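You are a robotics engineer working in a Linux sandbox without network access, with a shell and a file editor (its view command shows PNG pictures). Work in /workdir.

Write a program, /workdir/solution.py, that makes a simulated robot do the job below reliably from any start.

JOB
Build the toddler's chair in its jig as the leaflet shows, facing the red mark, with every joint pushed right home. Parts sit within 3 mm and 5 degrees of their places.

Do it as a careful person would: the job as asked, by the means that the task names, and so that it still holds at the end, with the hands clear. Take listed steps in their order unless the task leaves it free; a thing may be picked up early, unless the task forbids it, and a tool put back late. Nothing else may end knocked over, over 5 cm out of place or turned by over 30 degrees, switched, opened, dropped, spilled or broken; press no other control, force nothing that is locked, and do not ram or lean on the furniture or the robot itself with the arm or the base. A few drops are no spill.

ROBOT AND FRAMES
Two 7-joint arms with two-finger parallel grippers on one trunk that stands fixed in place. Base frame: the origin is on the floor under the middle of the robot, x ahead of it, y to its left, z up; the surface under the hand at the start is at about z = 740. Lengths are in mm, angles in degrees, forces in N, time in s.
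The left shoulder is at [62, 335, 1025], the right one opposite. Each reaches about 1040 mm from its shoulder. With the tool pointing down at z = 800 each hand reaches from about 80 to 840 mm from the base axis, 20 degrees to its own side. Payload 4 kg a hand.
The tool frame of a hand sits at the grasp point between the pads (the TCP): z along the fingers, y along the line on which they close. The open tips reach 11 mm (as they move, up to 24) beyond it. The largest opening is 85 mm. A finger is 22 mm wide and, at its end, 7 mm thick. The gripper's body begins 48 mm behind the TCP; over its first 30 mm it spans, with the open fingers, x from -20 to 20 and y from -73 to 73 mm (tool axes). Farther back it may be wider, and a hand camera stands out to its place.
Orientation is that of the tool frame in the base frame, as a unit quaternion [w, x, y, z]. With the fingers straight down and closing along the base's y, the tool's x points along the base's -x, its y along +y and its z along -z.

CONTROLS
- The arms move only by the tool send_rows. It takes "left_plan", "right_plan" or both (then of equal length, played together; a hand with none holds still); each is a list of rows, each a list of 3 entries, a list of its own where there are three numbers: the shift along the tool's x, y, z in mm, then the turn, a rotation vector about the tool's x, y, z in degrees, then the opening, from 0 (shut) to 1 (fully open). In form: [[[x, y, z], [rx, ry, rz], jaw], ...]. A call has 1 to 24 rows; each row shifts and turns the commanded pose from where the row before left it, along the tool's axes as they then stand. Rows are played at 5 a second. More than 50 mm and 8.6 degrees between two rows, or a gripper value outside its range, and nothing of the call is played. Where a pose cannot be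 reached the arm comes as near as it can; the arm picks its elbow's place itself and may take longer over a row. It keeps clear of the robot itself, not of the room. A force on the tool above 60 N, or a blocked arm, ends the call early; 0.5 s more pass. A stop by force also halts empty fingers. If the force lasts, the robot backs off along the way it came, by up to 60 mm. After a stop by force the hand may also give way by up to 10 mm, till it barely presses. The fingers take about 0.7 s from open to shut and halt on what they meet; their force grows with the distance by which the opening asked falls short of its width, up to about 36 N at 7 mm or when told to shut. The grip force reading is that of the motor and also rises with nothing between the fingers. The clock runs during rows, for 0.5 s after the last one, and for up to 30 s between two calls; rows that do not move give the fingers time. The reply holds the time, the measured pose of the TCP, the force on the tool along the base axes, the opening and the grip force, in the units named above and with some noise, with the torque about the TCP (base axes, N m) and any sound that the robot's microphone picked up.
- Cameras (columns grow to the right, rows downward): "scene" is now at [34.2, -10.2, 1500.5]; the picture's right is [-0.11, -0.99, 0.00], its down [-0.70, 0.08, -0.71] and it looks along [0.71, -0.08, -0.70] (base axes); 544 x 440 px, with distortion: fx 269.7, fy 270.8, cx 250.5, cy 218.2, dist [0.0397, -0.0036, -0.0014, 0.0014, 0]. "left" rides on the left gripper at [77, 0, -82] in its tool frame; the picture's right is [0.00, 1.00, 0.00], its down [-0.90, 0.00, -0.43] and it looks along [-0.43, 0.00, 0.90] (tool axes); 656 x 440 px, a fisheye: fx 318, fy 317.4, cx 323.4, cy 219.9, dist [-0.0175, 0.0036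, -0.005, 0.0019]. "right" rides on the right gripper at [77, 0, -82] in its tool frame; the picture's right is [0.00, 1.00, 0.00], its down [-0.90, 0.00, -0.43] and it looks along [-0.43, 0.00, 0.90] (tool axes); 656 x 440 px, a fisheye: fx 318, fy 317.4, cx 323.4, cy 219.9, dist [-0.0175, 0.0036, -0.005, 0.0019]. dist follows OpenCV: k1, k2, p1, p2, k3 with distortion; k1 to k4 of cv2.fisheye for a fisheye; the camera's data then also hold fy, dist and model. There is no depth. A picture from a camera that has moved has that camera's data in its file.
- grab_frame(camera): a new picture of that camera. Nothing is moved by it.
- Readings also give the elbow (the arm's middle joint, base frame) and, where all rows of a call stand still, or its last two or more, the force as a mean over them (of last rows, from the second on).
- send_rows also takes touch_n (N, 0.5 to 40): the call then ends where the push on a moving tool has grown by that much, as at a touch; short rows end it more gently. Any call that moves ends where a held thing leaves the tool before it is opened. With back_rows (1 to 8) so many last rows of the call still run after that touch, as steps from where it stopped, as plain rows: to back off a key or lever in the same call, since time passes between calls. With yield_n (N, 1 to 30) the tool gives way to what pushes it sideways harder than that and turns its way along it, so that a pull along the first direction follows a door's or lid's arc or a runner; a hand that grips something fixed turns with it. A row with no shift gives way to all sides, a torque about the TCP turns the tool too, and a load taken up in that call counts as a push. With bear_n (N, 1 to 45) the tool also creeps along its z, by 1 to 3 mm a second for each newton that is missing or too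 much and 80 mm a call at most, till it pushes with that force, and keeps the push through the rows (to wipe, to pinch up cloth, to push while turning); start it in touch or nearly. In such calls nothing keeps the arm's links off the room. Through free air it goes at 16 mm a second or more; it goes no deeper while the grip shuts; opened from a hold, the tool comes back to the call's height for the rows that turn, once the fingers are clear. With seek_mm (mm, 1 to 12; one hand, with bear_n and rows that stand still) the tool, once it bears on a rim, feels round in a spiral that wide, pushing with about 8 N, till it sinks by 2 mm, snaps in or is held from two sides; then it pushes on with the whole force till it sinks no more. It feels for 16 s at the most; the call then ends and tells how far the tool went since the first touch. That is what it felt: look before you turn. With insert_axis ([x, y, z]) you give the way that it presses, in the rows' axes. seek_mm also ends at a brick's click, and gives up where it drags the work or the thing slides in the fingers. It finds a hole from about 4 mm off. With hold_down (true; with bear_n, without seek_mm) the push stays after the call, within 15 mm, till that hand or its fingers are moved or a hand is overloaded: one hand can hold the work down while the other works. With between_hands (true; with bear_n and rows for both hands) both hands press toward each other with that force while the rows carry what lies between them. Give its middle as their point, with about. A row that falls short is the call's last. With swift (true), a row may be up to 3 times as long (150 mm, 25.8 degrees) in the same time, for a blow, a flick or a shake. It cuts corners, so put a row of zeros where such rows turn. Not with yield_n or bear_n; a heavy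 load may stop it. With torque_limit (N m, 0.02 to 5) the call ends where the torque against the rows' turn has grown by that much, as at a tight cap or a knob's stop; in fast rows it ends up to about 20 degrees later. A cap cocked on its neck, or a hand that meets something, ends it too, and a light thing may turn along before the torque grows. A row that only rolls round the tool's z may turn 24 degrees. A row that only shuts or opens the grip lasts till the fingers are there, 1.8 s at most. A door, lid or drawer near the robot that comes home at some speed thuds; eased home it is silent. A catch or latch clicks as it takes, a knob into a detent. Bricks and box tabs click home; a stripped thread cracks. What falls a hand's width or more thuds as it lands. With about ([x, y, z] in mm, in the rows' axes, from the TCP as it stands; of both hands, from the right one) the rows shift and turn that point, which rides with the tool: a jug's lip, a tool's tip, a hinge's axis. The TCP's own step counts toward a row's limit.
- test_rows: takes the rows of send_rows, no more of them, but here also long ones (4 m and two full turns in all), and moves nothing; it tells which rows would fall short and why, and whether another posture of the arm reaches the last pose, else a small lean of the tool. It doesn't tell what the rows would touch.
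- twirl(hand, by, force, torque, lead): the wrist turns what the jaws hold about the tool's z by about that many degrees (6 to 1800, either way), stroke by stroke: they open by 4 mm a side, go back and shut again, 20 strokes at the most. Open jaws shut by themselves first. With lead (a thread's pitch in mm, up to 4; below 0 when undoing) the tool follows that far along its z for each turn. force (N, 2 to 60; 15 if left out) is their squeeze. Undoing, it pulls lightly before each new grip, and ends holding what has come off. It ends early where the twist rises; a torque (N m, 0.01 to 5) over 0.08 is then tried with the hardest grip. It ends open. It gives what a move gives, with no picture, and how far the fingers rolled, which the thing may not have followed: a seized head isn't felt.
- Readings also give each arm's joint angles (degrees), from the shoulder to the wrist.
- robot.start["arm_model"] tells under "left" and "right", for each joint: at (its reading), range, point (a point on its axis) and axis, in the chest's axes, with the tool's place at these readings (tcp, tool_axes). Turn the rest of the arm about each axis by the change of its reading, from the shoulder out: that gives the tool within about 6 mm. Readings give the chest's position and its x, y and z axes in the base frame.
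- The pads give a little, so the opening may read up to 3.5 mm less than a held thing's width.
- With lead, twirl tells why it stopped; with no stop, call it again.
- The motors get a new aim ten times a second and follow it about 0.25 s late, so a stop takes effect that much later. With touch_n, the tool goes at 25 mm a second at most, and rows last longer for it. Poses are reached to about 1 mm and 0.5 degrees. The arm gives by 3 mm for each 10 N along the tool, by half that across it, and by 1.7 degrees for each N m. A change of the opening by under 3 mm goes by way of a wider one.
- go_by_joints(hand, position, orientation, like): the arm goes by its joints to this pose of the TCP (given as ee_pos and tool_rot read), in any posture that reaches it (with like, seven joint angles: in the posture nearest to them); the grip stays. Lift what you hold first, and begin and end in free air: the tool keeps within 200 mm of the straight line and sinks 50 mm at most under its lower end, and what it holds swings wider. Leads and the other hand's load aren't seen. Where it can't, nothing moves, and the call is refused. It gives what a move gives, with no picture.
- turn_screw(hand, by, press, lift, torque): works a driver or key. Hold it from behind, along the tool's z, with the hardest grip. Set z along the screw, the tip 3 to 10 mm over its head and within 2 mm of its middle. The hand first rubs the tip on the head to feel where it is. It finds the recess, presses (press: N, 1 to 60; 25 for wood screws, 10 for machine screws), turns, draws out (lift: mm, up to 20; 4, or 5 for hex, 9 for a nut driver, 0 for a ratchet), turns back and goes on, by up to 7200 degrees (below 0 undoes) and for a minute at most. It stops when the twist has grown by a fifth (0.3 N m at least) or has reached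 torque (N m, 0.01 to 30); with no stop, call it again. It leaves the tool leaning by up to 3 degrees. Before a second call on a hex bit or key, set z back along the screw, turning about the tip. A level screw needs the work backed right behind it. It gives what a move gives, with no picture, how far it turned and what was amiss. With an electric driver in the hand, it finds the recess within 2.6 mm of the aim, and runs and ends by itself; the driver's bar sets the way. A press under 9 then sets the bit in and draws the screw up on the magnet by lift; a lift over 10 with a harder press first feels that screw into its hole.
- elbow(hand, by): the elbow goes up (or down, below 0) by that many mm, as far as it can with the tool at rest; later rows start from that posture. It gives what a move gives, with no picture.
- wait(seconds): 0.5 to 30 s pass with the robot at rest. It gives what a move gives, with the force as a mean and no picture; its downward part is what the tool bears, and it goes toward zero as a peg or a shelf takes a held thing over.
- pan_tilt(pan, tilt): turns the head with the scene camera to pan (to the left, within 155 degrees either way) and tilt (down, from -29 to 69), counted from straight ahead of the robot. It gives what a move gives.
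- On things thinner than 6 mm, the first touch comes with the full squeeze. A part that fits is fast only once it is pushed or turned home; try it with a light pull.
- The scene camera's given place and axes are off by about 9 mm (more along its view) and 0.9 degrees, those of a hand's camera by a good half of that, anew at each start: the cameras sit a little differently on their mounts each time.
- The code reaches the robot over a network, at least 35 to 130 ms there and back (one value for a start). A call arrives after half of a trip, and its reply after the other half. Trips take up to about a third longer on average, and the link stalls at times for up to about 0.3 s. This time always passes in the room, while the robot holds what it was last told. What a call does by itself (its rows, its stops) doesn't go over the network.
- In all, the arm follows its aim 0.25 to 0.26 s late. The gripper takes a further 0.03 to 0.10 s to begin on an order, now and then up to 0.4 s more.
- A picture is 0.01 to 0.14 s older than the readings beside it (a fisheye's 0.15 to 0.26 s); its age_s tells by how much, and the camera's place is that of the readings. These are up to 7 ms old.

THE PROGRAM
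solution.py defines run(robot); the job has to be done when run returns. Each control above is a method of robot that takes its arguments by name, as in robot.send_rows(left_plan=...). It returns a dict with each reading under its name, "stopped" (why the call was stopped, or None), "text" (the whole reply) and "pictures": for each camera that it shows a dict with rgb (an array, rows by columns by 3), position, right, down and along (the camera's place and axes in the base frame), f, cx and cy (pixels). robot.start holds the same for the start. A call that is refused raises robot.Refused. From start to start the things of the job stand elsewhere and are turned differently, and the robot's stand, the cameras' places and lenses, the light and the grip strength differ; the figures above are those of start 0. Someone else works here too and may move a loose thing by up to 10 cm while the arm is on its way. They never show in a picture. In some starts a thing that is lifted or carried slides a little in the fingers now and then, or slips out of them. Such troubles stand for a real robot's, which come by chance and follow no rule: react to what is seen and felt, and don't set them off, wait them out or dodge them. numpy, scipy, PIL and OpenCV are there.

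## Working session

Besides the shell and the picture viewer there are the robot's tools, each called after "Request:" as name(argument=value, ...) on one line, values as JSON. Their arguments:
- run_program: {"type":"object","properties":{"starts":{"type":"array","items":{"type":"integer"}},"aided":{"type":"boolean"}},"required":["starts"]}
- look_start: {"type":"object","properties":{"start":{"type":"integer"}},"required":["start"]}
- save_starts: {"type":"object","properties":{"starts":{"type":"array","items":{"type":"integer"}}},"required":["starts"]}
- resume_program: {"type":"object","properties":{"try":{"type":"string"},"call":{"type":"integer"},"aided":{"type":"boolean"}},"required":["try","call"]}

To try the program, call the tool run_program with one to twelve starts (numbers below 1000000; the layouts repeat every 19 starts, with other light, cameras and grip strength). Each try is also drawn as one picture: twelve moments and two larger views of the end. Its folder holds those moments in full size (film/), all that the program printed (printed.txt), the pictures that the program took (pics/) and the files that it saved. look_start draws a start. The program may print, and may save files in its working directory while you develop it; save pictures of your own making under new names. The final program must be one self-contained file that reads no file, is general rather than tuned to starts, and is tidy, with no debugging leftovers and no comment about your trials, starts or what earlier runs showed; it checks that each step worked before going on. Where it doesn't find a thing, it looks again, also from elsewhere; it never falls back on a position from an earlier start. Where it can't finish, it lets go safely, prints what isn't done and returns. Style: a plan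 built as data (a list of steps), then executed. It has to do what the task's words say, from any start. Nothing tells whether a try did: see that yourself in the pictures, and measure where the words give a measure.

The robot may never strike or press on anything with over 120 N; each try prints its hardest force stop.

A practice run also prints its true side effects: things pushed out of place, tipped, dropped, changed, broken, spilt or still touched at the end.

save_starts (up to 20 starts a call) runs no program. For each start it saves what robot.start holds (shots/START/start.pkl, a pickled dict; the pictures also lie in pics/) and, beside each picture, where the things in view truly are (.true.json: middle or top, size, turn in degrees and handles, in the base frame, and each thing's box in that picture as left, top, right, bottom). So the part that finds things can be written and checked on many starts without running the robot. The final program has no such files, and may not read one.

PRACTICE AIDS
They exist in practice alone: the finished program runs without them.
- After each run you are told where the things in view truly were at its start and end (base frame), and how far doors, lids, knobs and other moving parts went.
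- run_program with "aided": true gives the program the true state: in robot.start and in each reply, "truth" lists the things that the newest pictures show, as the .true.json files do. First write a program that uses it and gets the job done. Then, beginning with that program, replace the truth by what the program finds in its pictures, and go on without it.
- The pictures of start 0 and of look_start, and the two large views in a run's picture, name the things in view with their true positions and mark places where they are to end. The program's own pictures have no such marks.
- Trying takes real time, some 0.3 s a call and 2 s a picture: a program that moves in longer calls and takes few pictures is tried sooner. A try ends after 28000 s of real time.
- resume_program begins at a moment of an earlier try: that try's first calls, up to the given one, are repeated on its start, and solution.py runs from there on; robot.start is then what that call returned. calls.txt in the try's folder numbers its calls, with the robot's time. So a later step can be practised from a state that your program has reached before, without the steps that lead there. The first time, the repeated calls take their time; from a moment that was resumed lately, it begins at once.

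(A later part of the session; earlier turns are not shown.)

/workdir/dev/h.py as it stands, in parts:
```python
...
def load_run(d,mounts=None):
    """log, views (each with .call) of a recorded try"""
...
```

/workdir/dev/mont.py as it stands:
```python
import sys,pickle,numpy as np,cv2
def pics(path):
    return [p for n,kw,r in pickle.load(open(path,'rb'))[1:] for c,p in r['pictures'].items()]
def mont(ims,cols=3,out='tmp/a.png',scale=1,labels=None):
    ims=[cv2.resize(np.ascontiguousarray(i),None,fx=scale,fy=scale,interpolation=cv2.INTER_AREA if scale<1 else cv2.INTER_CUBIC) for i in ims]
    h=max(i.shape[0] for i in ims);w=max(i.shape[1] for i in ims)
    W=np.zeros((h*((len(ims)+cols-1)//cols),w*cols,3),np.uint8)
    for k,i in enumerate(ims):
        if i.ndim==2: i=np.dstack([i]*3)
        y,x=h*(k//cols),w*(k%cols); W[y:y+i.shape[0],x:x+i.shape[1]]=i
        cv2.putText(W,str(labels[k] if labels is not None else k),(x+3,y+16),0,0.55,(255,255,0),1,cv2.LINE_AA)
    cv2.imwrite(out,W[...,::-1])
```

```bash
cd /workdir; cat src/c_vision.py src/d_search.py
```

```text
# ---------------------------------------------------------------------------- seeing

CAMERA = shift(77, 0, -82) @ turn(y=-25.47)


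def finger_reach(opening):
    """How far the finger tips stand beyond the TCP."""
    return float(np.interp(opening, [0, 25, 50, 70, 85], [24.3, 24.0, 21.0, 16.5, 11.0]))


def finger_pieces(opening):
    """Pad, knuckle and linkage of both fingers, and the palm, in the tool frame."""
    half, tip = opening / 2, finger_reach(opening)
    elbow_y, elbow_z = (np.interp(opening, [0, 85], ends) for ends in ([64, 73], [-68, -92]))
    linkage = np.vstack([box(17, (half + 3, half + 32), (tip - 52, tip - 45)),
                         box(20, (5, 20), (-85, -70)), box(17, (20, elbow_y), (elbow_z - 5, elbow_z + 5))])
    side = [box(11, (half, half + 7), (tip - 38, tip)),
            box(8, (half + 6, half + 14), (tip - 38, tip - 6)),
            box(14, (half + 1, half + 18), (tip - 50, tip - 38)), linkage]
    return side + [piece * [1, -1, 1] for piece in side] + [box(20, 25, (-100, -49))]


@functools.cache
def finger_shape(opening):
    return Shape(finger_pieces(opening), 6)


def sample(image, pixels):
    """The image read between its pixels; zero outside."""
    flat = np.asarray(pixels, np.float32).reshape(-1, 2)
    padded = np.resize(flat, (-(-len(flat) // 512) or 1, 512, 2))
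    values = cv2.remap(image, padded, None, cv2.INTER_LINEAR)
    return values.reshape(-1, *image.shape[2:])[:len(flat)].reshape(*pixels.shape[:-1], *image.shape[2:])


def edge_field(tone):
    """Edge strength from 0 to 1, times the cosine and sine of twice the edge's direction."""
    gx, gy = (cv2.Scharr(tone, -1, *order, scale=1 / 32) for order in ((1, 0), (0, 1)))
    xx, yy, xy = (gx * gx).sum(2), (gy * gy).sum(2), (gx * gy).sum(2)
    return np.dstack([xx - yy, 2 * xy]) / (xx + yy + 0.05 ** 2)[..., None]


class Mount:
    """The error of a hand camera's given place, as a shift and turn in its own axes."""

    def __init__(self):
        self.error = np.zeros(6)


class View:
    """One picture of a hand's fisheye camera."""

    def __init__(self, picture, mount, tool, opening):
        self.mount, self.tool = mount, tool
        self.blockers = [Body("fingers", finger_shape(round(opening)), tool)]
        self.given = tool @ CAMERA
        axes = np.transpose([picture["right"], picture["down"], picture["along"]])
        self.given[:3, :3] = Rotation.from_matrix(axes).as_matrix()
        self.focal = np.array([picture["f"], picture["fy"]])
        self.centre = np.array([picture["cx"], picture["cy"]])
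        self.lens = np.r_[picture["dist"][::-1], 1.0]
        self.rgb = picture["rgb"]
        self.size = np.array(self.rgb.shape[1::-1])
        red, green, blue = cv2.split(np.log(cv2.GaussianBlur(self.rgb.astype(np.float32), (0, 0), 0.7) + 60))
        self.tone = np.dstack([0.45 * red + 0.85 * green + 0.2 * blue, red - blue, 1.5 * (red - green)])
        self._edges = {}

    @property
    def pose(self):
        return self.given @ nudge(self.mount.error)

    @property
    def eye(self):
        return self.pose[:3, 3]

    def project(self, points):
        seen = apply(inverse(self.pose), points)
        off_axis = np.hypot(seen[..., 0], seen[..., 1]) + 1e-9
        angle = np.minimum(np.arctan2(off_axis, seen[..., 2]), 1.5)
        scale = angle * np.polyval(self.lens, angle * angle) / off_axis
        return seen[..., :2] * scale[..., None] * self.focal + self.centre

    def within(self, pixels, margin=4):
        return (((pixels > margin) & (pixels < self.size - 1 - margin)).all(-1)
                & (norm(pixels - self.centre, axis=-1) < self.size[0] / 2 - margin))

    def sees(self, points, bodies=()):
        """Which points are in the picture and hidden neither by the hands nor by the bodies."""
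        seen, eye = self.within(self.project(points)), self.eye
        for body in [*bodies, *self.blockers]:
            if seen.any():
                seen[seen] = ~body.hides(eye, points[seen])
        return seen

    def clear(self):
        """One where the picture shows the room, zero on the fingers and beyond the lens."""
        pixels = np.stack(np.meshgrid(*map(np.arange, self.size)), -1)
        mask = self.within(pixels).astype(np.float32)
        for body in self.blockers:
            for piece in body.shape.pieces:
                points = apply(body.pose, (piece[:, None] + piece).reshape(-1, 3) / 2)
                cv2.fillConvexPoly(mask, cv2.convexHull(self.project(points).astype(np.int32)), 0)
        return cv2.erode(mask, np.ones((9, 9)))

    def tint(self):
        """Red over green and red over blue, as logarithms, beyond the grey of the table."""
        rgb = cv2.GaussianBlur(self.rgb.astype(np.float32), (0, 0), 0.8) + 8
        tint = np.log(rgb[..., :1] / rgb[..., 1:])
        lit = tint[(self.clear > 0) & (abs(rgb.mean(2) - 140) < 95)]
        grey = np.median(lit[lit[:, 1] <= np.median(lit[:, 1])], axis=0)
        return tint - np.minimum(grey, np.float32([0.22, 0.45]))

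    def wood(self):
        """From zero to one, how much each pixel has the colour of the chair's parts."""
        return np.clip((self.tint[..., 0] + self.tint[..., 1] / 2 - 0.25) / 0.35, 0, 1)

    def red(self):
        return np.clip((self.tint[..., 0] - 0.6 * self.tint[..., 1] - 0.1) / 0.15, 0, 1)

    def edges(self, blur):
        if blur not in self._edges:
            self._edges[blur] = cv2.GaussianBlur(edge_field(self.tone), (0, 0), blur)
        return self._edges[blur]


class Outline:
    """The edges of a body that one view should show."""

    def __init__(self, view, body, others=()):
        shape, axes = body.shape, body.pose[:3, :3]
        points = apply(body.pose, shape.edge_points)
        rays = unit(points - view.eye) @ axes
        sideways = np.cross(rays, shape.edge_along)
        grazing = abs((unit(sideways) * shape.edge_out).sum(1))
        contour = (shape.edge_angle < 180) & (grazing > np.sin(np.radians(shape.edge_angle / 2)))
        use = (contour | (abs(shape.edge_angle - 180) > 60)) & (norm(sideways, axis=1) > 0.25)
        use[use] = view.sees(points[use], [body, *others])
        self.view, self.contour = view, contour[use]
        self.points, self.along = shape.edge_points[use], shape.edge_along[use]
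        # Foreshortened and distant edges count for less, and so do mere creases.
        pixels_per_mm = norm(sideways, axis=1) * view.focal[0] / norm(points - view.eye, axis=1)
        self.weight = (np.minimum(pixels_per_mm, 2.0) * np.where(contour, 1.0, 0.5))[use]

    def drawn(self, poses):
        """Pixels of the edge points and the normals there, for one pose or a stack of them."""
        axes, place = np.swapaxes(poses[..., :3, :3], -1, -2), poses[..., None, :3, 3]
        pixels = self.view.project(self.points @ axes + place)
        tangent = unit(self.view.project((self.points + 0.5 * self.along) @ axes + place) - pixels)
        return pixels, tangent[..., ::-1] * [1, -1]

    def support(self, poses, blur):
        """How well each edge point lies on an edge of the picture, from -1 to 1."""
        pixels, normal = self.drawn(poses)
        edges = sample(self.view.edges(blur), pixels)
        nx, ny = normal[..., 0], normal[..., 1]
        return edges[..., 0] * (nx * nx - ny * ny) + edges[..., 1] * 2 * nx * ny

    def match(self, pose, reach):
        """Finds the picture's edge beside each edge point, within reach pixels."""
        pixels, self.normal = self.drawn(pose)
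        offsets = np.arange(-reach - 1, reach + 1.01, 0.5)
        line = pixels[:, None] + offsets[:, None] * self.normal[:, None]
        tangent = self.normal[:, None, ::-1] * [1, -1]
        profile = sum(sample(self.view.tone, line + k * tangent) for k in (-1.5, 0, 1.5)) / 3
        slope = norm(profile[:, 2:] - profile[:, :-2], axis=2)
        before, here, after, offsets = slope[:, :-2], slope[:, 1:-1], slope[:, 2:], offsets[2:-2]
        peaks = (here >= before) & (here > after) & self.view.within(line[:, 2:-2], 2)
        merit = peaks * here / (here + 0.15) * np.exp(-(offsets / reach) ** 2)
        best = np.arange(len(pixels)), merit.argmax(1)
        before, here, after = before[best], here[best], after[best]
        between = np.clip(0.25 * (after - before) / (2 * here - before - after + 1e-9), -0.5, 0.5)
        self.found = pixels + (offsets[best[1]] + between)[:, None] * self.normal
        self.trust = peaks[best] * here ** 2 / (here ** 2 + 0.05 ** 2)

    def misses(self, pose):
        return ((self.view.project(apply(pose, self.points)) - self.found) * self.normal).sum(1)


def fit(body, views, spread, others=(), reaches=(5, 3, 2, 2), about=None, mounts=()):
    """The body moved so that its edges lie on those of the views.

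    spread is how far it may be expected to shift and turn in the frame about (by default the base
    axes at its middle). The errors of the given camera mounts are fitted along with it.
    """
    about = shift(*body.middle) if about is None else about
    spread = np.r_[spread, np.tile([6, 6, 6, 1, 1, 1], len(mounts))] + 1e-4
    state = np.concatenate([np.zeros(6)] + [mount.error for mount in mounts])

    def adopt(values):
        for i, mount in enumerate(mounts, 1):
            mount.error = values[6 * i:6 * i + 6].copy()
        return about @ nudge(values[:6]) @ inverse(about) @ body.pose

    def misses(values):
        pose = adopt(values)
        return np.concatenate([outline.misses(pose) for outline in outlines])

    for i, reach in enumerate(reaches):
        pose = adopt(state)
        if i % 2 == 0:
            outlines = outlines_of(body.at(pose), views, others)
        if not outlines:
            break
        for outline in outlines:
            outline.match(pose, reach)
        weight = np.concatenate([outline.weight * outline.trust for outline in outlines]) / 2
        miss = misses(state)
        slopes = np.transpose([(misses(state + 0.01 * step) - miss) / 0.01 for step in np.eye(len(state))])
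        change = np.zeros(len(state))
        for scale in (0.5 * reach, 0.35 * reach, 0.25 * reach):
            weighted = slopes.T * weight / (1 + ((miss + slopes @ change) / scale) ** 2)
            change = -np.linalg.solve(weighted @ slopes + np.diag(spread ** -2),
                                      weighted @ miss + state / spread ** 2)
        state = state + change
    return body.at(adopt(state))


def outlines_of(body, views, others=()):
    outlines = [Outline(view, body, others) for view in views]
    return [outline for outline in outlines if len(outline.points) > 5]


def agreement(body, views, others=()):
    """The share of the body's visible edges that the views confirm, and how much edge that is."""
    hits = total = 0.0
    for outline in outlines_of(body, views, others):
        outline.match(body.pose, 2)
        close = np.exp(-(outline.misses(body.pose) / 1.2) ** 2)
        hits += (outline.weight * outline.trust * close).sum()
        total += outline.weight.sum()
    return hits / (total + 5), total


def settle(body, views, spread, others=(), about=None, tries=250):
    """A random search within spread for the pose with most edge support, as a start for fit."""
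    chance = np.random.default_rng(1)
    about = shift(*body.middle) if about is None else about
    best = np.zeros((1, 6))
    start = inverse(about) @ body.pose
    for blur, share in ((3.0, 1.0), (2.0, 0.4), (1.2, 0.15)):
        outlines = outlines_of(body.at(about @ nudge(best[0]) @ start), views, others)
        if not outlines:
            break
        trials = np.resize(best, (tries, 6)) + chance.uniform(-share, share, (tries, 6)) * spread
        trials = np.vstack([best, trials])
        poses = np.tile(np.eye(4), (len(trials), 1, 1))
        poses[:, :3, :3] = Rotation.from_rotvec(np.radians(trials[:, 3:])).as_matrix()
        poses[:, :3, 3] = trials[:, :3]
        merit = sum(outline.support(about @ poses @ start, blur) @ outline.weight for outline in outlines)
        best = trials[np.argsort(-merit)[:8]]
    return body.at(about @ nudge(best[0]) @ start)


class TopView:
    """Level slices through a patch of the room, put together from several views."""
    CELL = 2.0

    def __init__(self, views, centre, half_size):
        self.views, self.slices = views, {}
        self.grid = self.cells(*half_size) + np.asarray(centre)[:2]

    def cells(self, half_x, half_y):
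        x, y = (self.CELL * np.arange(-(half // self.CELL), half // self.CELL + 1) for half in (half_x, half_y))
        return np.stack(np.meshgrid(x, y), -1)

    def slice_at(self, z):
        """The edges and the wood colour that the views agree on at height z."""
        z = round(z)
        if z not in self.slices:
            points = np.dstack([self.grid, np.full(self.grid.shape[:2], z)])
            total, weights = 0.0, 0.0
            for view in self.views:
                pixels = view.project(points)
                steep = np.clip(unit(view.eye - points)[..., 2] - 0.35, 0, 1)
                weight = (sample(view.clear, pixels) * steep)[..., None]
                total += weight * np.dstack([edge_field(sample(view.tone, pixels)), sample(view.wood, pixels)])
                weights += weight
            mean = (total / (weights + 0.1)).astype(np.float32)
            mean[..., 2] **= 2
            self.slices[z] = cv2.split(mean)
        return self.slices[z]

    def search(self, body, levels, count, colour=1.0, period=360):
        """The likeliest places of a body that is given resting at x = y = 0, as (merit, body)."""
        span = norm(apply(body.pose, body.shape.corners)[:, :2], axis=1).max()
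        cells = self.cells(span + 10, span + 10)
        sections = [np.clip(0.5 - body.distance(np.dstack([cells, np.full(cells.shape[:2], z - 2.5)])) / 3, 0, 1)
                    for z in levels]
        best, best_yaw = np.full(self.grid.shape[:2], -9.0), np.zeros(self.grid.shape[:2])
        for yaw in np.linspace(0, period, int(np.radians(period) * span / 5) + 3, endpoint=False):
            warp = cv2.getRotationMatrix2D((len(cells) // 2,) * 2, -yaw, 1)
            merit = 0.0
            for z, section in zip(levels, sections):
                inside = cv2.warpAffine(section, warp, section.shape)
                rim = cv2.dilate(inside, np.ones((7, 7))) - inside
                edges = edge_field(np.dstack([0.15 * inside] * 2))
                kernels = [*cv2.split(edges / norm(edges, axis=2).sum()),
                           colour * (inside / inside.sum() - 0.5 * rim / rim.sum())]
                merit += sum(cv2.filter2D(layer, -1, kernel, borderType=cv2.BORDER_CONSTANT)
                             for layer, kernel in zip(self.slice_at(z), kernels)) / len(levels)
            best_yaw[merit > best] = yaw
            best = np.maximum(best, merit)
        peaks = np.argwhere(best == cv2.dilate(best, np.ones((13, 13))))
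        peaks = sorted(map(tuple, peaks), key=lambda cell: -best[cell])[:count]
        return [(best[cell], body.at(shift(*self.grid[cell]) @ turn(z=best_yaw[cell]) @ body.pose))
                for cell in peaks]


def mean_colour(points, views, layer, bodies=()):
    """The mean of a colour layer of the views over those of the points that they see."""
    values = [sample(getattr(view, layer), view.project(points))[view.sees(points, bodies)] for view in views]
    values = np.concatenate(values)
    return values.sum() / (len(values) + 1)


def facing_the_mark(jig, views):
    """The jig turned so that its -x side has the red mark, and how red that side is."""
    mark = np.array([(x, y, PLATE + 1) for x in (-128, -118, -108) for y in range(-45, 46, 5)])
    turned = [jig.at(jig.pose @ turn(z=yaw)) for yaw in (0, 90, 180, 270)]
    redness = [mean_colour(apply(body.pose, mark), views, "red") for body in turned]
    return turned[int(np.argmax(redness))], max(redness)


def find_jig(views):
    """The jig as the best single view shows it, or None."""
    found, best = None, 0.3
    for view in views:
        resting = Body("jig", SHAPES["jig"], shift(z=TABLE_Z))
        levels = [TABLE_Z + PLATE + SOCKET]
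        for _, jig in TopView([view], (620, 0), (360, 560)).search(resting, levels, 2, 0.0, 90):
            jig = fit(jig, [view], [10, 10, 10, 1, 1, 5])
            jig, redness = facing_the_mark(jig, [view])
            merit, amount = agreement(jig, [view])
            if redness > 0.1 and merit * amount / (amount + 100) > best:
                found, best = jig, merit * amount / (amount + 100)
    return found
```

```bash
cd /workdir; cat src/e_reach.py src/f_hand.py; cat dev/h.py dev/rec.py dev/main_survey.py
```

```text
# ---------------------------------------------------------------------------- reach and room

SIDE = {"left": 1, "right": -1}
UPPER_ARM, FOREARM, WRIST_TO_TCP = 420.8, 314.3, 309.5
JOINT_LIMITS = np.array([165, 120, 165, 140, 168, 113, 166])
DOWN = turn(y=180)


def shoulder_of(side):
    return np.array([60.0, 330.0 * side, 1024.8])


def joints_for(side, tool, swivel=0.0):
    """Joint angles for a tool pose with the elbow swung out by swivel; None if out of range."""
    wrist = tool[:3, 3] - WRIST_TO_TCP * tool[:3, 2] - shoulder_of(side)
    span = norm(wrist)
    if not 280 < span < UPPER_ARM + FOREARM - 6:
        return None
    ahead = wrist / span
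    above = unit(UP - ahead * ahead[2])
    outward = side * unit(np.array([-ahead[1], ahead[0], 0.0]))
    along = (UPPER_ARM ** 2 + span ** 2 - FOREARM ** 2) / (2 * span)
    swung = above * np.cos(np.radians(swivel)) + outward * np.sin(np.radians(swivel))
    elbow = ahead * along + swung * np.sqrt(UPPER_ARM ** 2 - along ** 2)
    angles, axes = [], np.eye(3)
    for link in (elbow, wrist - elbow, tool[:3, 2]):
        x, y, z = link @ axes
        bend = -1 if not angles and x < 0 else 1
        angles += [np.degrees(np.arctan2(bend * y, bend * x)), bend * np.degrees(np.arctan2(np.hypot(x, y), z))]
        axes = axes @ (turn(z=angles[-2]) @ turn(y=angles[-1]))[:3, :3]
    x, y, _ = -tool[:3, 0] @ axes
    joints = np.array(angles + [np.degrees(np.arctan2(y, x))]) * [-side, 1, side, 1, side, 1, side]
    return joints if (abs(joints) < JOINT_LIMITS).all() and joints[5] > 14 else None


def arm_at(side, joints):
    """The tool pose and points along the arm's links at these joint angles."""
    q = joints * np.array([-side, 1, side, 1, side, 1, side])
    pose, points = shift(*shoulder_of(side)), []
    for i, (length, bare) in enumerate(((UPPER_ARM, 1), (FOREARM, 1), (WRIST_TO_TCP, 0.4))):
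        pose = pose @ turn(z=q[2 * i]) @ turn(y=q[2 * i + 1])
        points.append(apply(pose, np.outer(np.linspace(0, bare * length, 8), UP)))
        pose = pose @ shift(z=length)
    return pose @ turn(z=q[6] + 180), np.vstack(points)


@functools.cache
def hand_shape(opening):
    """Fingers, housing and cameras in the tool frame."""
    ring = [(41 * np.cos(a), 41 * np.sin(a)) for a in np.radians(np.arange(22.5, 360, 45))]
    housing = [prism(ring, -210, -95), box((-58, -30), 18, (-126, -80)),
               box((62, 96), 18, (-120, -80)), box((30, 70), 8, (-128, -100)),
               box((35, 78), 47, (-178, -126))]
    return Shape(finger_pieces(opening) + housing, 8)


def probes_of(shape):
    return np.vstack([shape.corners, shape.edge_points, shape.skin[::2]])


def gap_to(points, bodies, most=40.0):
    """The least distance from the points to the bodies, up to most."""
    low, high = points.min(0), points.max(0)
    for body in bodies:
        shape, middle = body.shape, body.middle
        if norm(middle - np.clip(middle, low, high)) < shape.radius + most:
            local = apply(inverse(body.pose), points)
            near = ((local > shape.low - most) & (local < shape.high + most)).all(1)
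            if near.any():
                most = min(most, float(shape.distance(local[near]).min()))
    return most


def looking_at(target, distance, heading, slant):
    """The tool pose whose camera looks at target toward heading, slant off the vertical."""
    return shift(*target) @ turn(z=heading) @ turn(y=-slant) @ DOWN @ shift(z=-distance) @ inverse(CAMERA)


# ---------------------------------------------------------------------------- moving

class Trouble(Exception):
    """A step went wrong in a way that a new look and a new plan may mend."""


class Slipped(Trouble):
    """The held part has left the fingers."""


@dataclass(eq=False)
class Stance:
    """A tool pose with the joint angles that reach it."""
    tool: np.ndarray
    joints: np.ndarray


class Room:
    """What is known to be where, and the robot's latest readings."""

    def __init__(self, robot):
        self.robot, self.readings = robot, robot.start
        self.table_z = TABLE_Z
        self.bodies = []
        self.hands = [Hand(self, name) for name in ("right", "left")]

    def call(self, control, **arguments):
        try:
            reply = getattr(self.robot, control)(**arguments)
        except self.robot.Refused as refusal:
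            raise Trouble(f"{control} was refused: {refusal}") from None
        if "time_s" in reply:
            self.readings = reply
        return reply

    def besides(self, *bodies):
        return [body for body in self.bodies if body not in bodies]

    def gap(self, points, bodies, most=40.0):
        return gap_to(points, bodies, min(most, points[:, 2].min() - self.table_z))


class Hand:
    """One arm with its gripper and camera. load is the held part, placed in the tool frame."""

    def __init__(self, room, name):
        self.room, self.name, self.side = room, name, SIDE[name]
        self.mount = Mount()
        self.aim, self.jaw, self.load = self.tool, self.opening / 85, None

    def reading(self, what):
        return np.array(self.room.readings[f"{self.name}_{what}"], float)

    @property
    def tool(self):
        pose = shift(*self.reading("ee_pos"))
        pose[:3, :3] = Rotation.from_quat(np.roll(self.reading("tool_rot"), -1)).as_matrix()
        return pose

    @property
    def joints(self):
        return self.reading("joint angles")

    @property
    def opening(self):
        return float(np.clip(self.reading("opening"), 0, 85))

    @property
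    def other(self):
        return next(hand for hand in self.room.hands if hand is not self)

    @property
    def body(self):
        return Body("hand", hand_shape(round(self.opening)), self.tool)

    def stance(self, tool):
        """A stance for the tool pose with the elbow as high as may be; None if out of reach."""
        if norm(tool[:3, 3] - WRIST_TO_TCP * tool[:3, 2] - shoulder_of(self.side)) < UPPER_ARM + FOREARM:
            for swivel in (0, -20, 20, -40):
                joints = joints_for(self.side, tool, swivel)
                if joints is not None:
                    return Stance(tool, joints)
        return None

    def effort(self, stance):
        """About how many seconds the arm takes to get to a stance."""
        return abs(stance.joints - self.joints).max() / 20

    def arm_gap(self, joints, bodies):
        """How far the arm's links stay from the bodies, the table and the other arm."""
        links, others = arm_at(self.side, joints)[1], arm_at(self.other.side, self.other.joints)[1]
        return min(self.room.gap(links, bodies + [self.other.body], 120) - 50,
                   norm(links[:, None] - others, axis=2).min() - 110)

    def probes(self):
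        points = probes_of(hand_shape(round(self.opening)))
        return np.vstack([points, apply(self.load.pose, probes_of(self.load.shape))]) if self.load else points

    def _move(self, control, **arguments):
        """Makes a call that moves this hand and tells whether it ended at a touch."""
        stopped = self.room.call(control, **arguments)["stopped"]
        if stopped:
            self.aim = self.tool
        if self.load and (self.opening < 3 or "left the tool" in (stopped or "")):
            raise Slipped(f"the {self.load.kind} slipped out of the {self.name} hand")
        if stopped and not {"touch_n", "bear_n"} & set(arguments):
            raise Trouble(stopped)
        return bool(stopped)

    def rows(self, rows, **options):
        return self._move("send_rows", **{f"{self.name}_plan": rows}, **options)

    def still(self, count, **options):
        return self.rows([[[0, 0, 0], [0, 0, 0], self.jaw]] * count, **options)

    def line(self, goal, step=25.0, **options):
        """Moves the tool straight to goal; tells whether a touch ended the move."""
        start = self.aim
        way, twist = goal[:3, 3] - start[:3, 3], turn_of(inverse(start) @ goal)
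        count = int(min(24, max(norm(way) / step, norm(twist) / 4) + 1))
        rows = [[(way @ (start @ turn(*twist * i / count))[:3, :3] / count).tolist(),
                 (twist / count).tolist(), self.jaw] for i in range(count)]
        touched = self.rows(rows, **options)
        share = (self.tool[:3, 3] - start[:3, 3]) @ way / (way @ way + 1e-6) if touched else 1.0
        self.aim = shift(*way * share) @ start @ turn(*twist * np.clip(share, 0, 1))
        return touched

    def grip(self, opening):
        """Sets the fingers to an opening in mm; zero grips as hard as they can."""
        if abs(self.jaw - opening / 85) > 0.01:
            self.jaw = opening / 85
            self.still(2)

    def press(self, force, rows=6, **options):
        """Bears straight down with that force."""
        self.still(rows, bear_n=force, insert_axis=(-self.aim[2, :3]).tolist(), **options)
        self.aim = self.tool

    def swing(self, stance):
        """Goes to a stance along a straight line in the joint angles."""
        quaternion = np.roll(Rotation.from_matrix(stance.tool[:3, :3]).as_quat(), 1)
        self._move("go_by_joints", hand=self.name, position=stance.tool[:3, 3].tolist(),
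                   orientation=quaternion.tolist(), like=stance.joints.tolist())
        self.aim = stance.tool

    def route(self, goal):
        """The stances by which the arm gets to goal clear of everything known; None if there are none."""
        probes, bodies = self.probes(), self.room.bodies + [self.other.body]

        def gap(joints):
            return min(self.room.gap(apply(arm_at(self.side, joints)[0], probes), bodies),
                       self.arm_gap(joints, self.room.bodies))

        @functools.cache
        def clear(start, end):
            ends = [arm_at(self.side, joints)[0][:3, 3] for joints in (start, end)]
            count = int(max(norm(ends[1] - ends[0]) / 15, abs(np.subtract(end, start)).max() / 5)) + 3
            need = min(20.0, 0.7 * gap(start) - 1, 0.7 * gap(end) - 1)
            return all(gap(joints) > need for joints in np.linspace(start, end, count)[1:-1])

        def raised(joints, by):
            """The arm lifted at the shoulder, the tool kept as upright as the wrist allows."""
            lifted = joints + by * np.array([0, -1, 0, 0.25, 0, 0.75, 0])
            return np.clip(lifted, -JOINT_LIMITS, JOINT_LIMITS)

        first, last = self.joints, goal.joints
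        options = [[]]
        for by in (6, 12, 20, 30):
            high = [raised(joints, by) for joints in (first, (first + last) / 2, last)]
            options += [[high[0]], [high[2]], [high[1]], [high[0], high[2]], high]
        for stops in options:
            path = [tuple(joints) for joints in (first, *stops, last)]
            if all(gap(joints) > 25 for joints in stops) and all(map(clear, path, path[1:])):
                return [Stance(arm_at(self.side, joints)[0], joints) for joints in stops] + [goal]
        return None

    def travel(self, goal):
        route = self.route(goal)
        if route is None:
            raise Trouble(f"the {self.name} arm has no clear way")
        for stance in route:
            self.swing(stance)

    def park(self):
        """Takes the arm up and back, out of the other's way."""
        joints = np.array([-20 * (self.side > 0), -10, 0, 105, 0, 85, np.clip(self.joints[6], -150, 150)])
        if abs(joints - self.joints).max() > 12:
            self.travel(Stance(arm_at(self.side, joints)[0], joints))

    def view_of(self, picture):
        return View(picture, self.mount, self.tool, self.opening)

    def look(self):
        """A picture taken after the arm has come to rest."""
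        self.room.call("wait", seconds=0.5)
        return self.view_of(self.room.call("grab_frame", camera=self.name)["pictures"][self.name])


import glob,pickle,time,sys,os
for f in sorted(glob.glob('/workdir/src/[a-y]_*.py')): exec(compile(open(f).read(),f,'exec'))
exec(open('/workdir/dev/mont.py').read())
np.set_printoptions(precision=2,suppress=True,linewidth=160)
def tool_of(r,h):
    q=r[h+'_tool_rot'];T=shift(*r[h+'_ee_pos']);T[:3,:3]=Rotation.from_quat([*q[1:],q[0]]).as_matrix();return T
def load_views(path,mounts):
    V=[];last=None
    for n,kw,r in pickle.load(open(path,'rb')):
        if 'time_s' in r: last=r
        if n=='start': continue
        for c,p in r.get('pictures',{}).items():
            if c=='scene': continue
            v=View(p,mounts[c],tool_of(last,c),last[c+'_opening']); v.hand=c; v.reading=last; v.truth=r.get('truth'); V.append(v)
    return V
def overlay(v,bodies,zoom=3,crop=True,others=(),size=None):
    im=cv2.resize(v.rgb,None,fx=zoom,fy=zoom,interpolation=cv2.INTER_CUBIC);A=[]
    for b in bodies:
        o=Outline(v,b,[x for x in [*bodies,*others] if x is not b])
        if not len(o.points): continue
        px,_=o.drawn(b.pose);px=(px+.5)*zoom-.5;A.append(px)
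        for p,c in zip(px,o.contour): cv2.circle(im,(int(round(p[0])),int(round(p[1]))),1 if zoom>1.5 else 0,(0,255,255) if c else (255,0,255),-1)
    if crop and A:
        A=np.vstack(A);lo=np.maximum(A.min(0)-8*zoom,0).astype(int);hi=(A.max(0)+8*zoom).astype(int);im=im[lo[1]:hi[1],lo[0]:hi[0]]
        if im.shape[0]>im.shape[1]: im=np.rot90(im)
    if size:
        k=min(size[0]/im.shape[1],size[1]/im.shape[0]); im=cv2.resize(np.ascontiguousarray(im),None,fx=k,fy=k,interpolation=cv2.INTER_AREA)
    return im
def B(kind,x,y,z,yaw): return Body(kind,SHAPES[kind],shift(x,y,z)@turn(z=yaw))
def desc(b): return f"{b.kind} {b.pose[:3,3]} yaw {np.degrees(np.arctan2(b.pose[1,0],b.pose[0,0])):.2f} lean {lean_of(b.pose):.2f}"
def dimfit(make,d0,pose,views,others=(),spread=(3,3,0,0,0,2),its=4):
    """fits dimensions by moving the sampled edge points with the nearest corners"""
    from scipy.optimize import minimize
    d=np.array(d0,float);b=Body('x',Shape(make(*d)),pose)
    def sc(d,b):
        bb=Body('x',Shape(make(*d)),b.pose);bb=fit(bb,views,spread,others,reaches=(2,2));return agreement(bb,views,others)[0],bb
    best,b=sc(d,b)
    for st in (1,0.5,0.25)[:its]:
        for i in range(len(d)):
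            for sg in (1,-1):
                moved=False
                while True:
                    e=d.copy();e[i]+=sg*st;s,bb=sc(e,b)
                    if s>best: best,b,d,moved=s,bb,e,True
                    else: break
                if moved: break
    print('dims',d,'score',round(best,3),desc(b));return b
import json
NAMES={'slotted leg':'leg','plain rail':'plain rail','pinned rail':'pinned rail','seat board':'board','square peg':'peg','grooved post':'post'}
def truth_bodies(things): return [B(NAMES[t['name']],*t['centre'][:2],t['foot_top_z'][0],t['yaw']) for t in things]
def start_truth(s):
    seen={}
    for f in glob.glob(f'/workdir/shots/{s}/pics/*.true.json'):
        for t in json.load(open(f))['things']: seen[(t['name'],tuple(t['centre']))]=t
    return truth_bodies(seen.values())
def start_views(s):
    st=pickle.load(open(f'/workdir/shots/{s}/start.pkl','rb'))
    return [View(st['pictures'][h],Mount(),tool_of(st,h),85) for h in ('left','right')]
def load_run(d,mounts=None):
    """log, views (each with .call) of a recorded try"""
    mounts=mounts or {'left':Mount(),'right':Mount()}
    L=pickle.load(open(d+'/log.pkl','rb'));files={c:sorted(glob.glob(f'{d}/pics/*_{c}.png'),key=lambda f:int(os.path.basename(f).split('_')[0])) for c in ('left','right','scene')}
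    V=[]
    for i,(n,kw,r) in enumerate(L):
        if 'time_s' in r: last=r
        for c,p in r.get('pictures',{}).items():
            f=files[c].pop(0)
            if c=='scene': continue
            p=dict(p,rgb=cv2.imread(f)[...,::-1].copy())
            v=View(p,mounts[c],tool_of(last,c),min(85,max(0,last[c+'_opening']))); v.hand=c; v.reading=last; v.truth=r.get('truth'); v.call=i; v.tool=tool_of(last,c); V.append(v)
    return L,V,mounts


import pickle, time, traceback
_run = run
class _Rec:
    def __init__(s, robot):
        s._r=robot; s.start=robot.start; s.Refused=robot.Refused; s.log=[('start',{},s.lean(robot.start))]; s.t=0
    def lean(s,r):
        r=dict(r); r['pictures']={c:{k:v for k,v in p.items() if k!='rgb'} for c,p in r.get('pictures',{}).items()}; return r
    def __getattr__(s,n):
        def f(**kw):
            t=time.time(); r=getattr(s._r,n)(**kw); s.t+=time.time()-t; s.log.append((n,kw,s.lean(r))); return r
        return f
NOTES=[]
def note(*a, **k):
    if a: print(f'[{len(REC.log)-1}]', *a)
    if k: NOTES.append((len(REC.log)-1,k))
def run(robot):
    global REC
    np.set_printoptions(precision=1,suppress=True,linewidth=160)
    REC=_Rec(robot); t=time.time()
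    try: _run(REC)
    finally:
        pickle.dump(REC.log,open('log.pkl','wb')); pickle.dump(NOTES,open('notes.pkl','wb'))
        print('real',round(time.time()-t),'in calls',round(REC.t),'cpu',round(time.process_time()))
SURVEY = {'right':[(430, 0, 370, 180, 5), (430, 330, 390, 180, 0), (560, 170, 370, 180, 0), (660, 380, 390, 180, 0),
          (840, 380, 390, 180, -15), (840, 100, 390, 180, -15)],
 'left':[(480, 330, 390, 180, 0),(780, 330, 390, 180, -10), (860, 100, 390, 180, -20)]}
def run(robot):
    room=Room(robot)
    jig=find_jig([h.view_of(robot.start['pictures'][h.name]) for h in room.hands])
    jx,jy=jig.pose[:2,3]; note(jig=jig.pose)
    room.bodies=[Body('unknown',Shape([box((300,1200),700,(740,945))],50),np.eye(4))]
    room.hands[1].park()
    for h in room.hands:
        T=[looking_at([x,jy+h.side*y,760],d,h.side*hd,sl) for x,y,d,hd,sl in SURVEY[h.name]]
        T+=[looking_at([jx+x,jy+h.side*y,760],d,h.side*hd,sl) for x,y,d,hd,sl in [(-40,0,250,270,35),(0,0,260,180,0),(-40,0,230,90,25)]]
        for i,t in enumerate(T):
            s=h.stance(t)
            if s is None: print('skip',h.name,i); continue
            h.travel(s) if i<len(T)-3 else h.swing(s)
            h.look()
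        h.park()
    robot.grab_frame(camera='scene')
```

```bash
cd /workdir; ls runs/007_start0 runs/007_start0/pics start0/pics; cat dev/mont.py; python - <<'E'
exec(open('dev/h.py').read())
L,V,M=load_run('runs/007_start0')
print(len(V),[ (v.hand,v.call) for v in V])
mont([v.rgb for v in V[2:14]])
E
```

```text
runs/007_start0:
calls.txt
film
film.png
log.pkl
notes.pkl
pics
printed.txt
solution.py

runs/007_start0/pics:
000_left.json
000_left.png
000_right.json
000_right.png
000_scene.json
000_scene.png
006_right.json
006_right.png
010_right.json
010_right.png
014_right.json
014_right.png
017_right.json
017_right.png
021_right.json
021_right.png
025_right.json
025_right.png
028_right.json
028_right.png
032_right.json
032_right.png
035_right.json
035_right.png
039_right.json
039_right.png
043_right.json
043_right.png
046_right.json
046_right.png
052_left.json
052_left.png
056_left.json
056_left.png
059_left.json
059_left.png
063_left.json
063_left.png
066_left.json
066_left.png
070_left.json
070_left.png
074_left.json
074_left.png
078_left.json
078_left.png
081_left.json
081_left.png
085_left.json
085_left.png
089_left.json
089_left.png
092_left.json
092_left.png
095_scene.json
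095_scene.png

start0/pics:
000_left.json
000_left.png
000_right.json
000_right.png
000_scene.json
000_scene.png
import sys,pickle,numpy as np,cv2
def pics(path):
    return [p for n,kw,r in pickle.load(open(path,'rb'))[1:] for c,p in r['pictures'].items()]
def mont(ims,cols=3,out='tmp/a.png',scale=1,labels=None):
    ims=[cv2.resize(np.ascontiguousarray(i),None,fx=scale,fy=scale,interpolation=cv2.INTER_AREA if scale<1 else cv2.INTER_CUBIC) for i in ims]
    h=max(i.shape[0] for i in ims);w=max(i.shape[1] for i in ims)
    W=np.zeros((h*((len(ims)+cols-1)//cols),w*cols,3),np.uint8)
    for k,i in enumerate(ims):
        if i.ndim==2: i=np.dstack([i]*3)
        y,x=h*(k//cols),w*(k%cols); W[y:y+i.shape[0],x:x+i.shape[1]]=i
        cv2.putText(W,str(labels[k] if labels is not None else k),(x+3,y+16),0,0.55,(255,255,0),1,cv2.LINE_AA)
    cv2.imwrite(out,W[...,::-1])
26 [('right', 0), ('left', 0), ('right', 4), ('right', 7), ('right', 10), ('right', 13), ('right', 16), ('right', 19), ('right', 22), ('right', 25), ('right', 28), ('right', 31), ('right', 34), ('right', 37), ('left', 41), ('left', 44), ('left', 47), ('left', 50), ('left', 53), ('left', 56), ('left', 59), ('left', 62), ('left', 65), ('left', 68), ('left', 71), ('left', 74)]
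```

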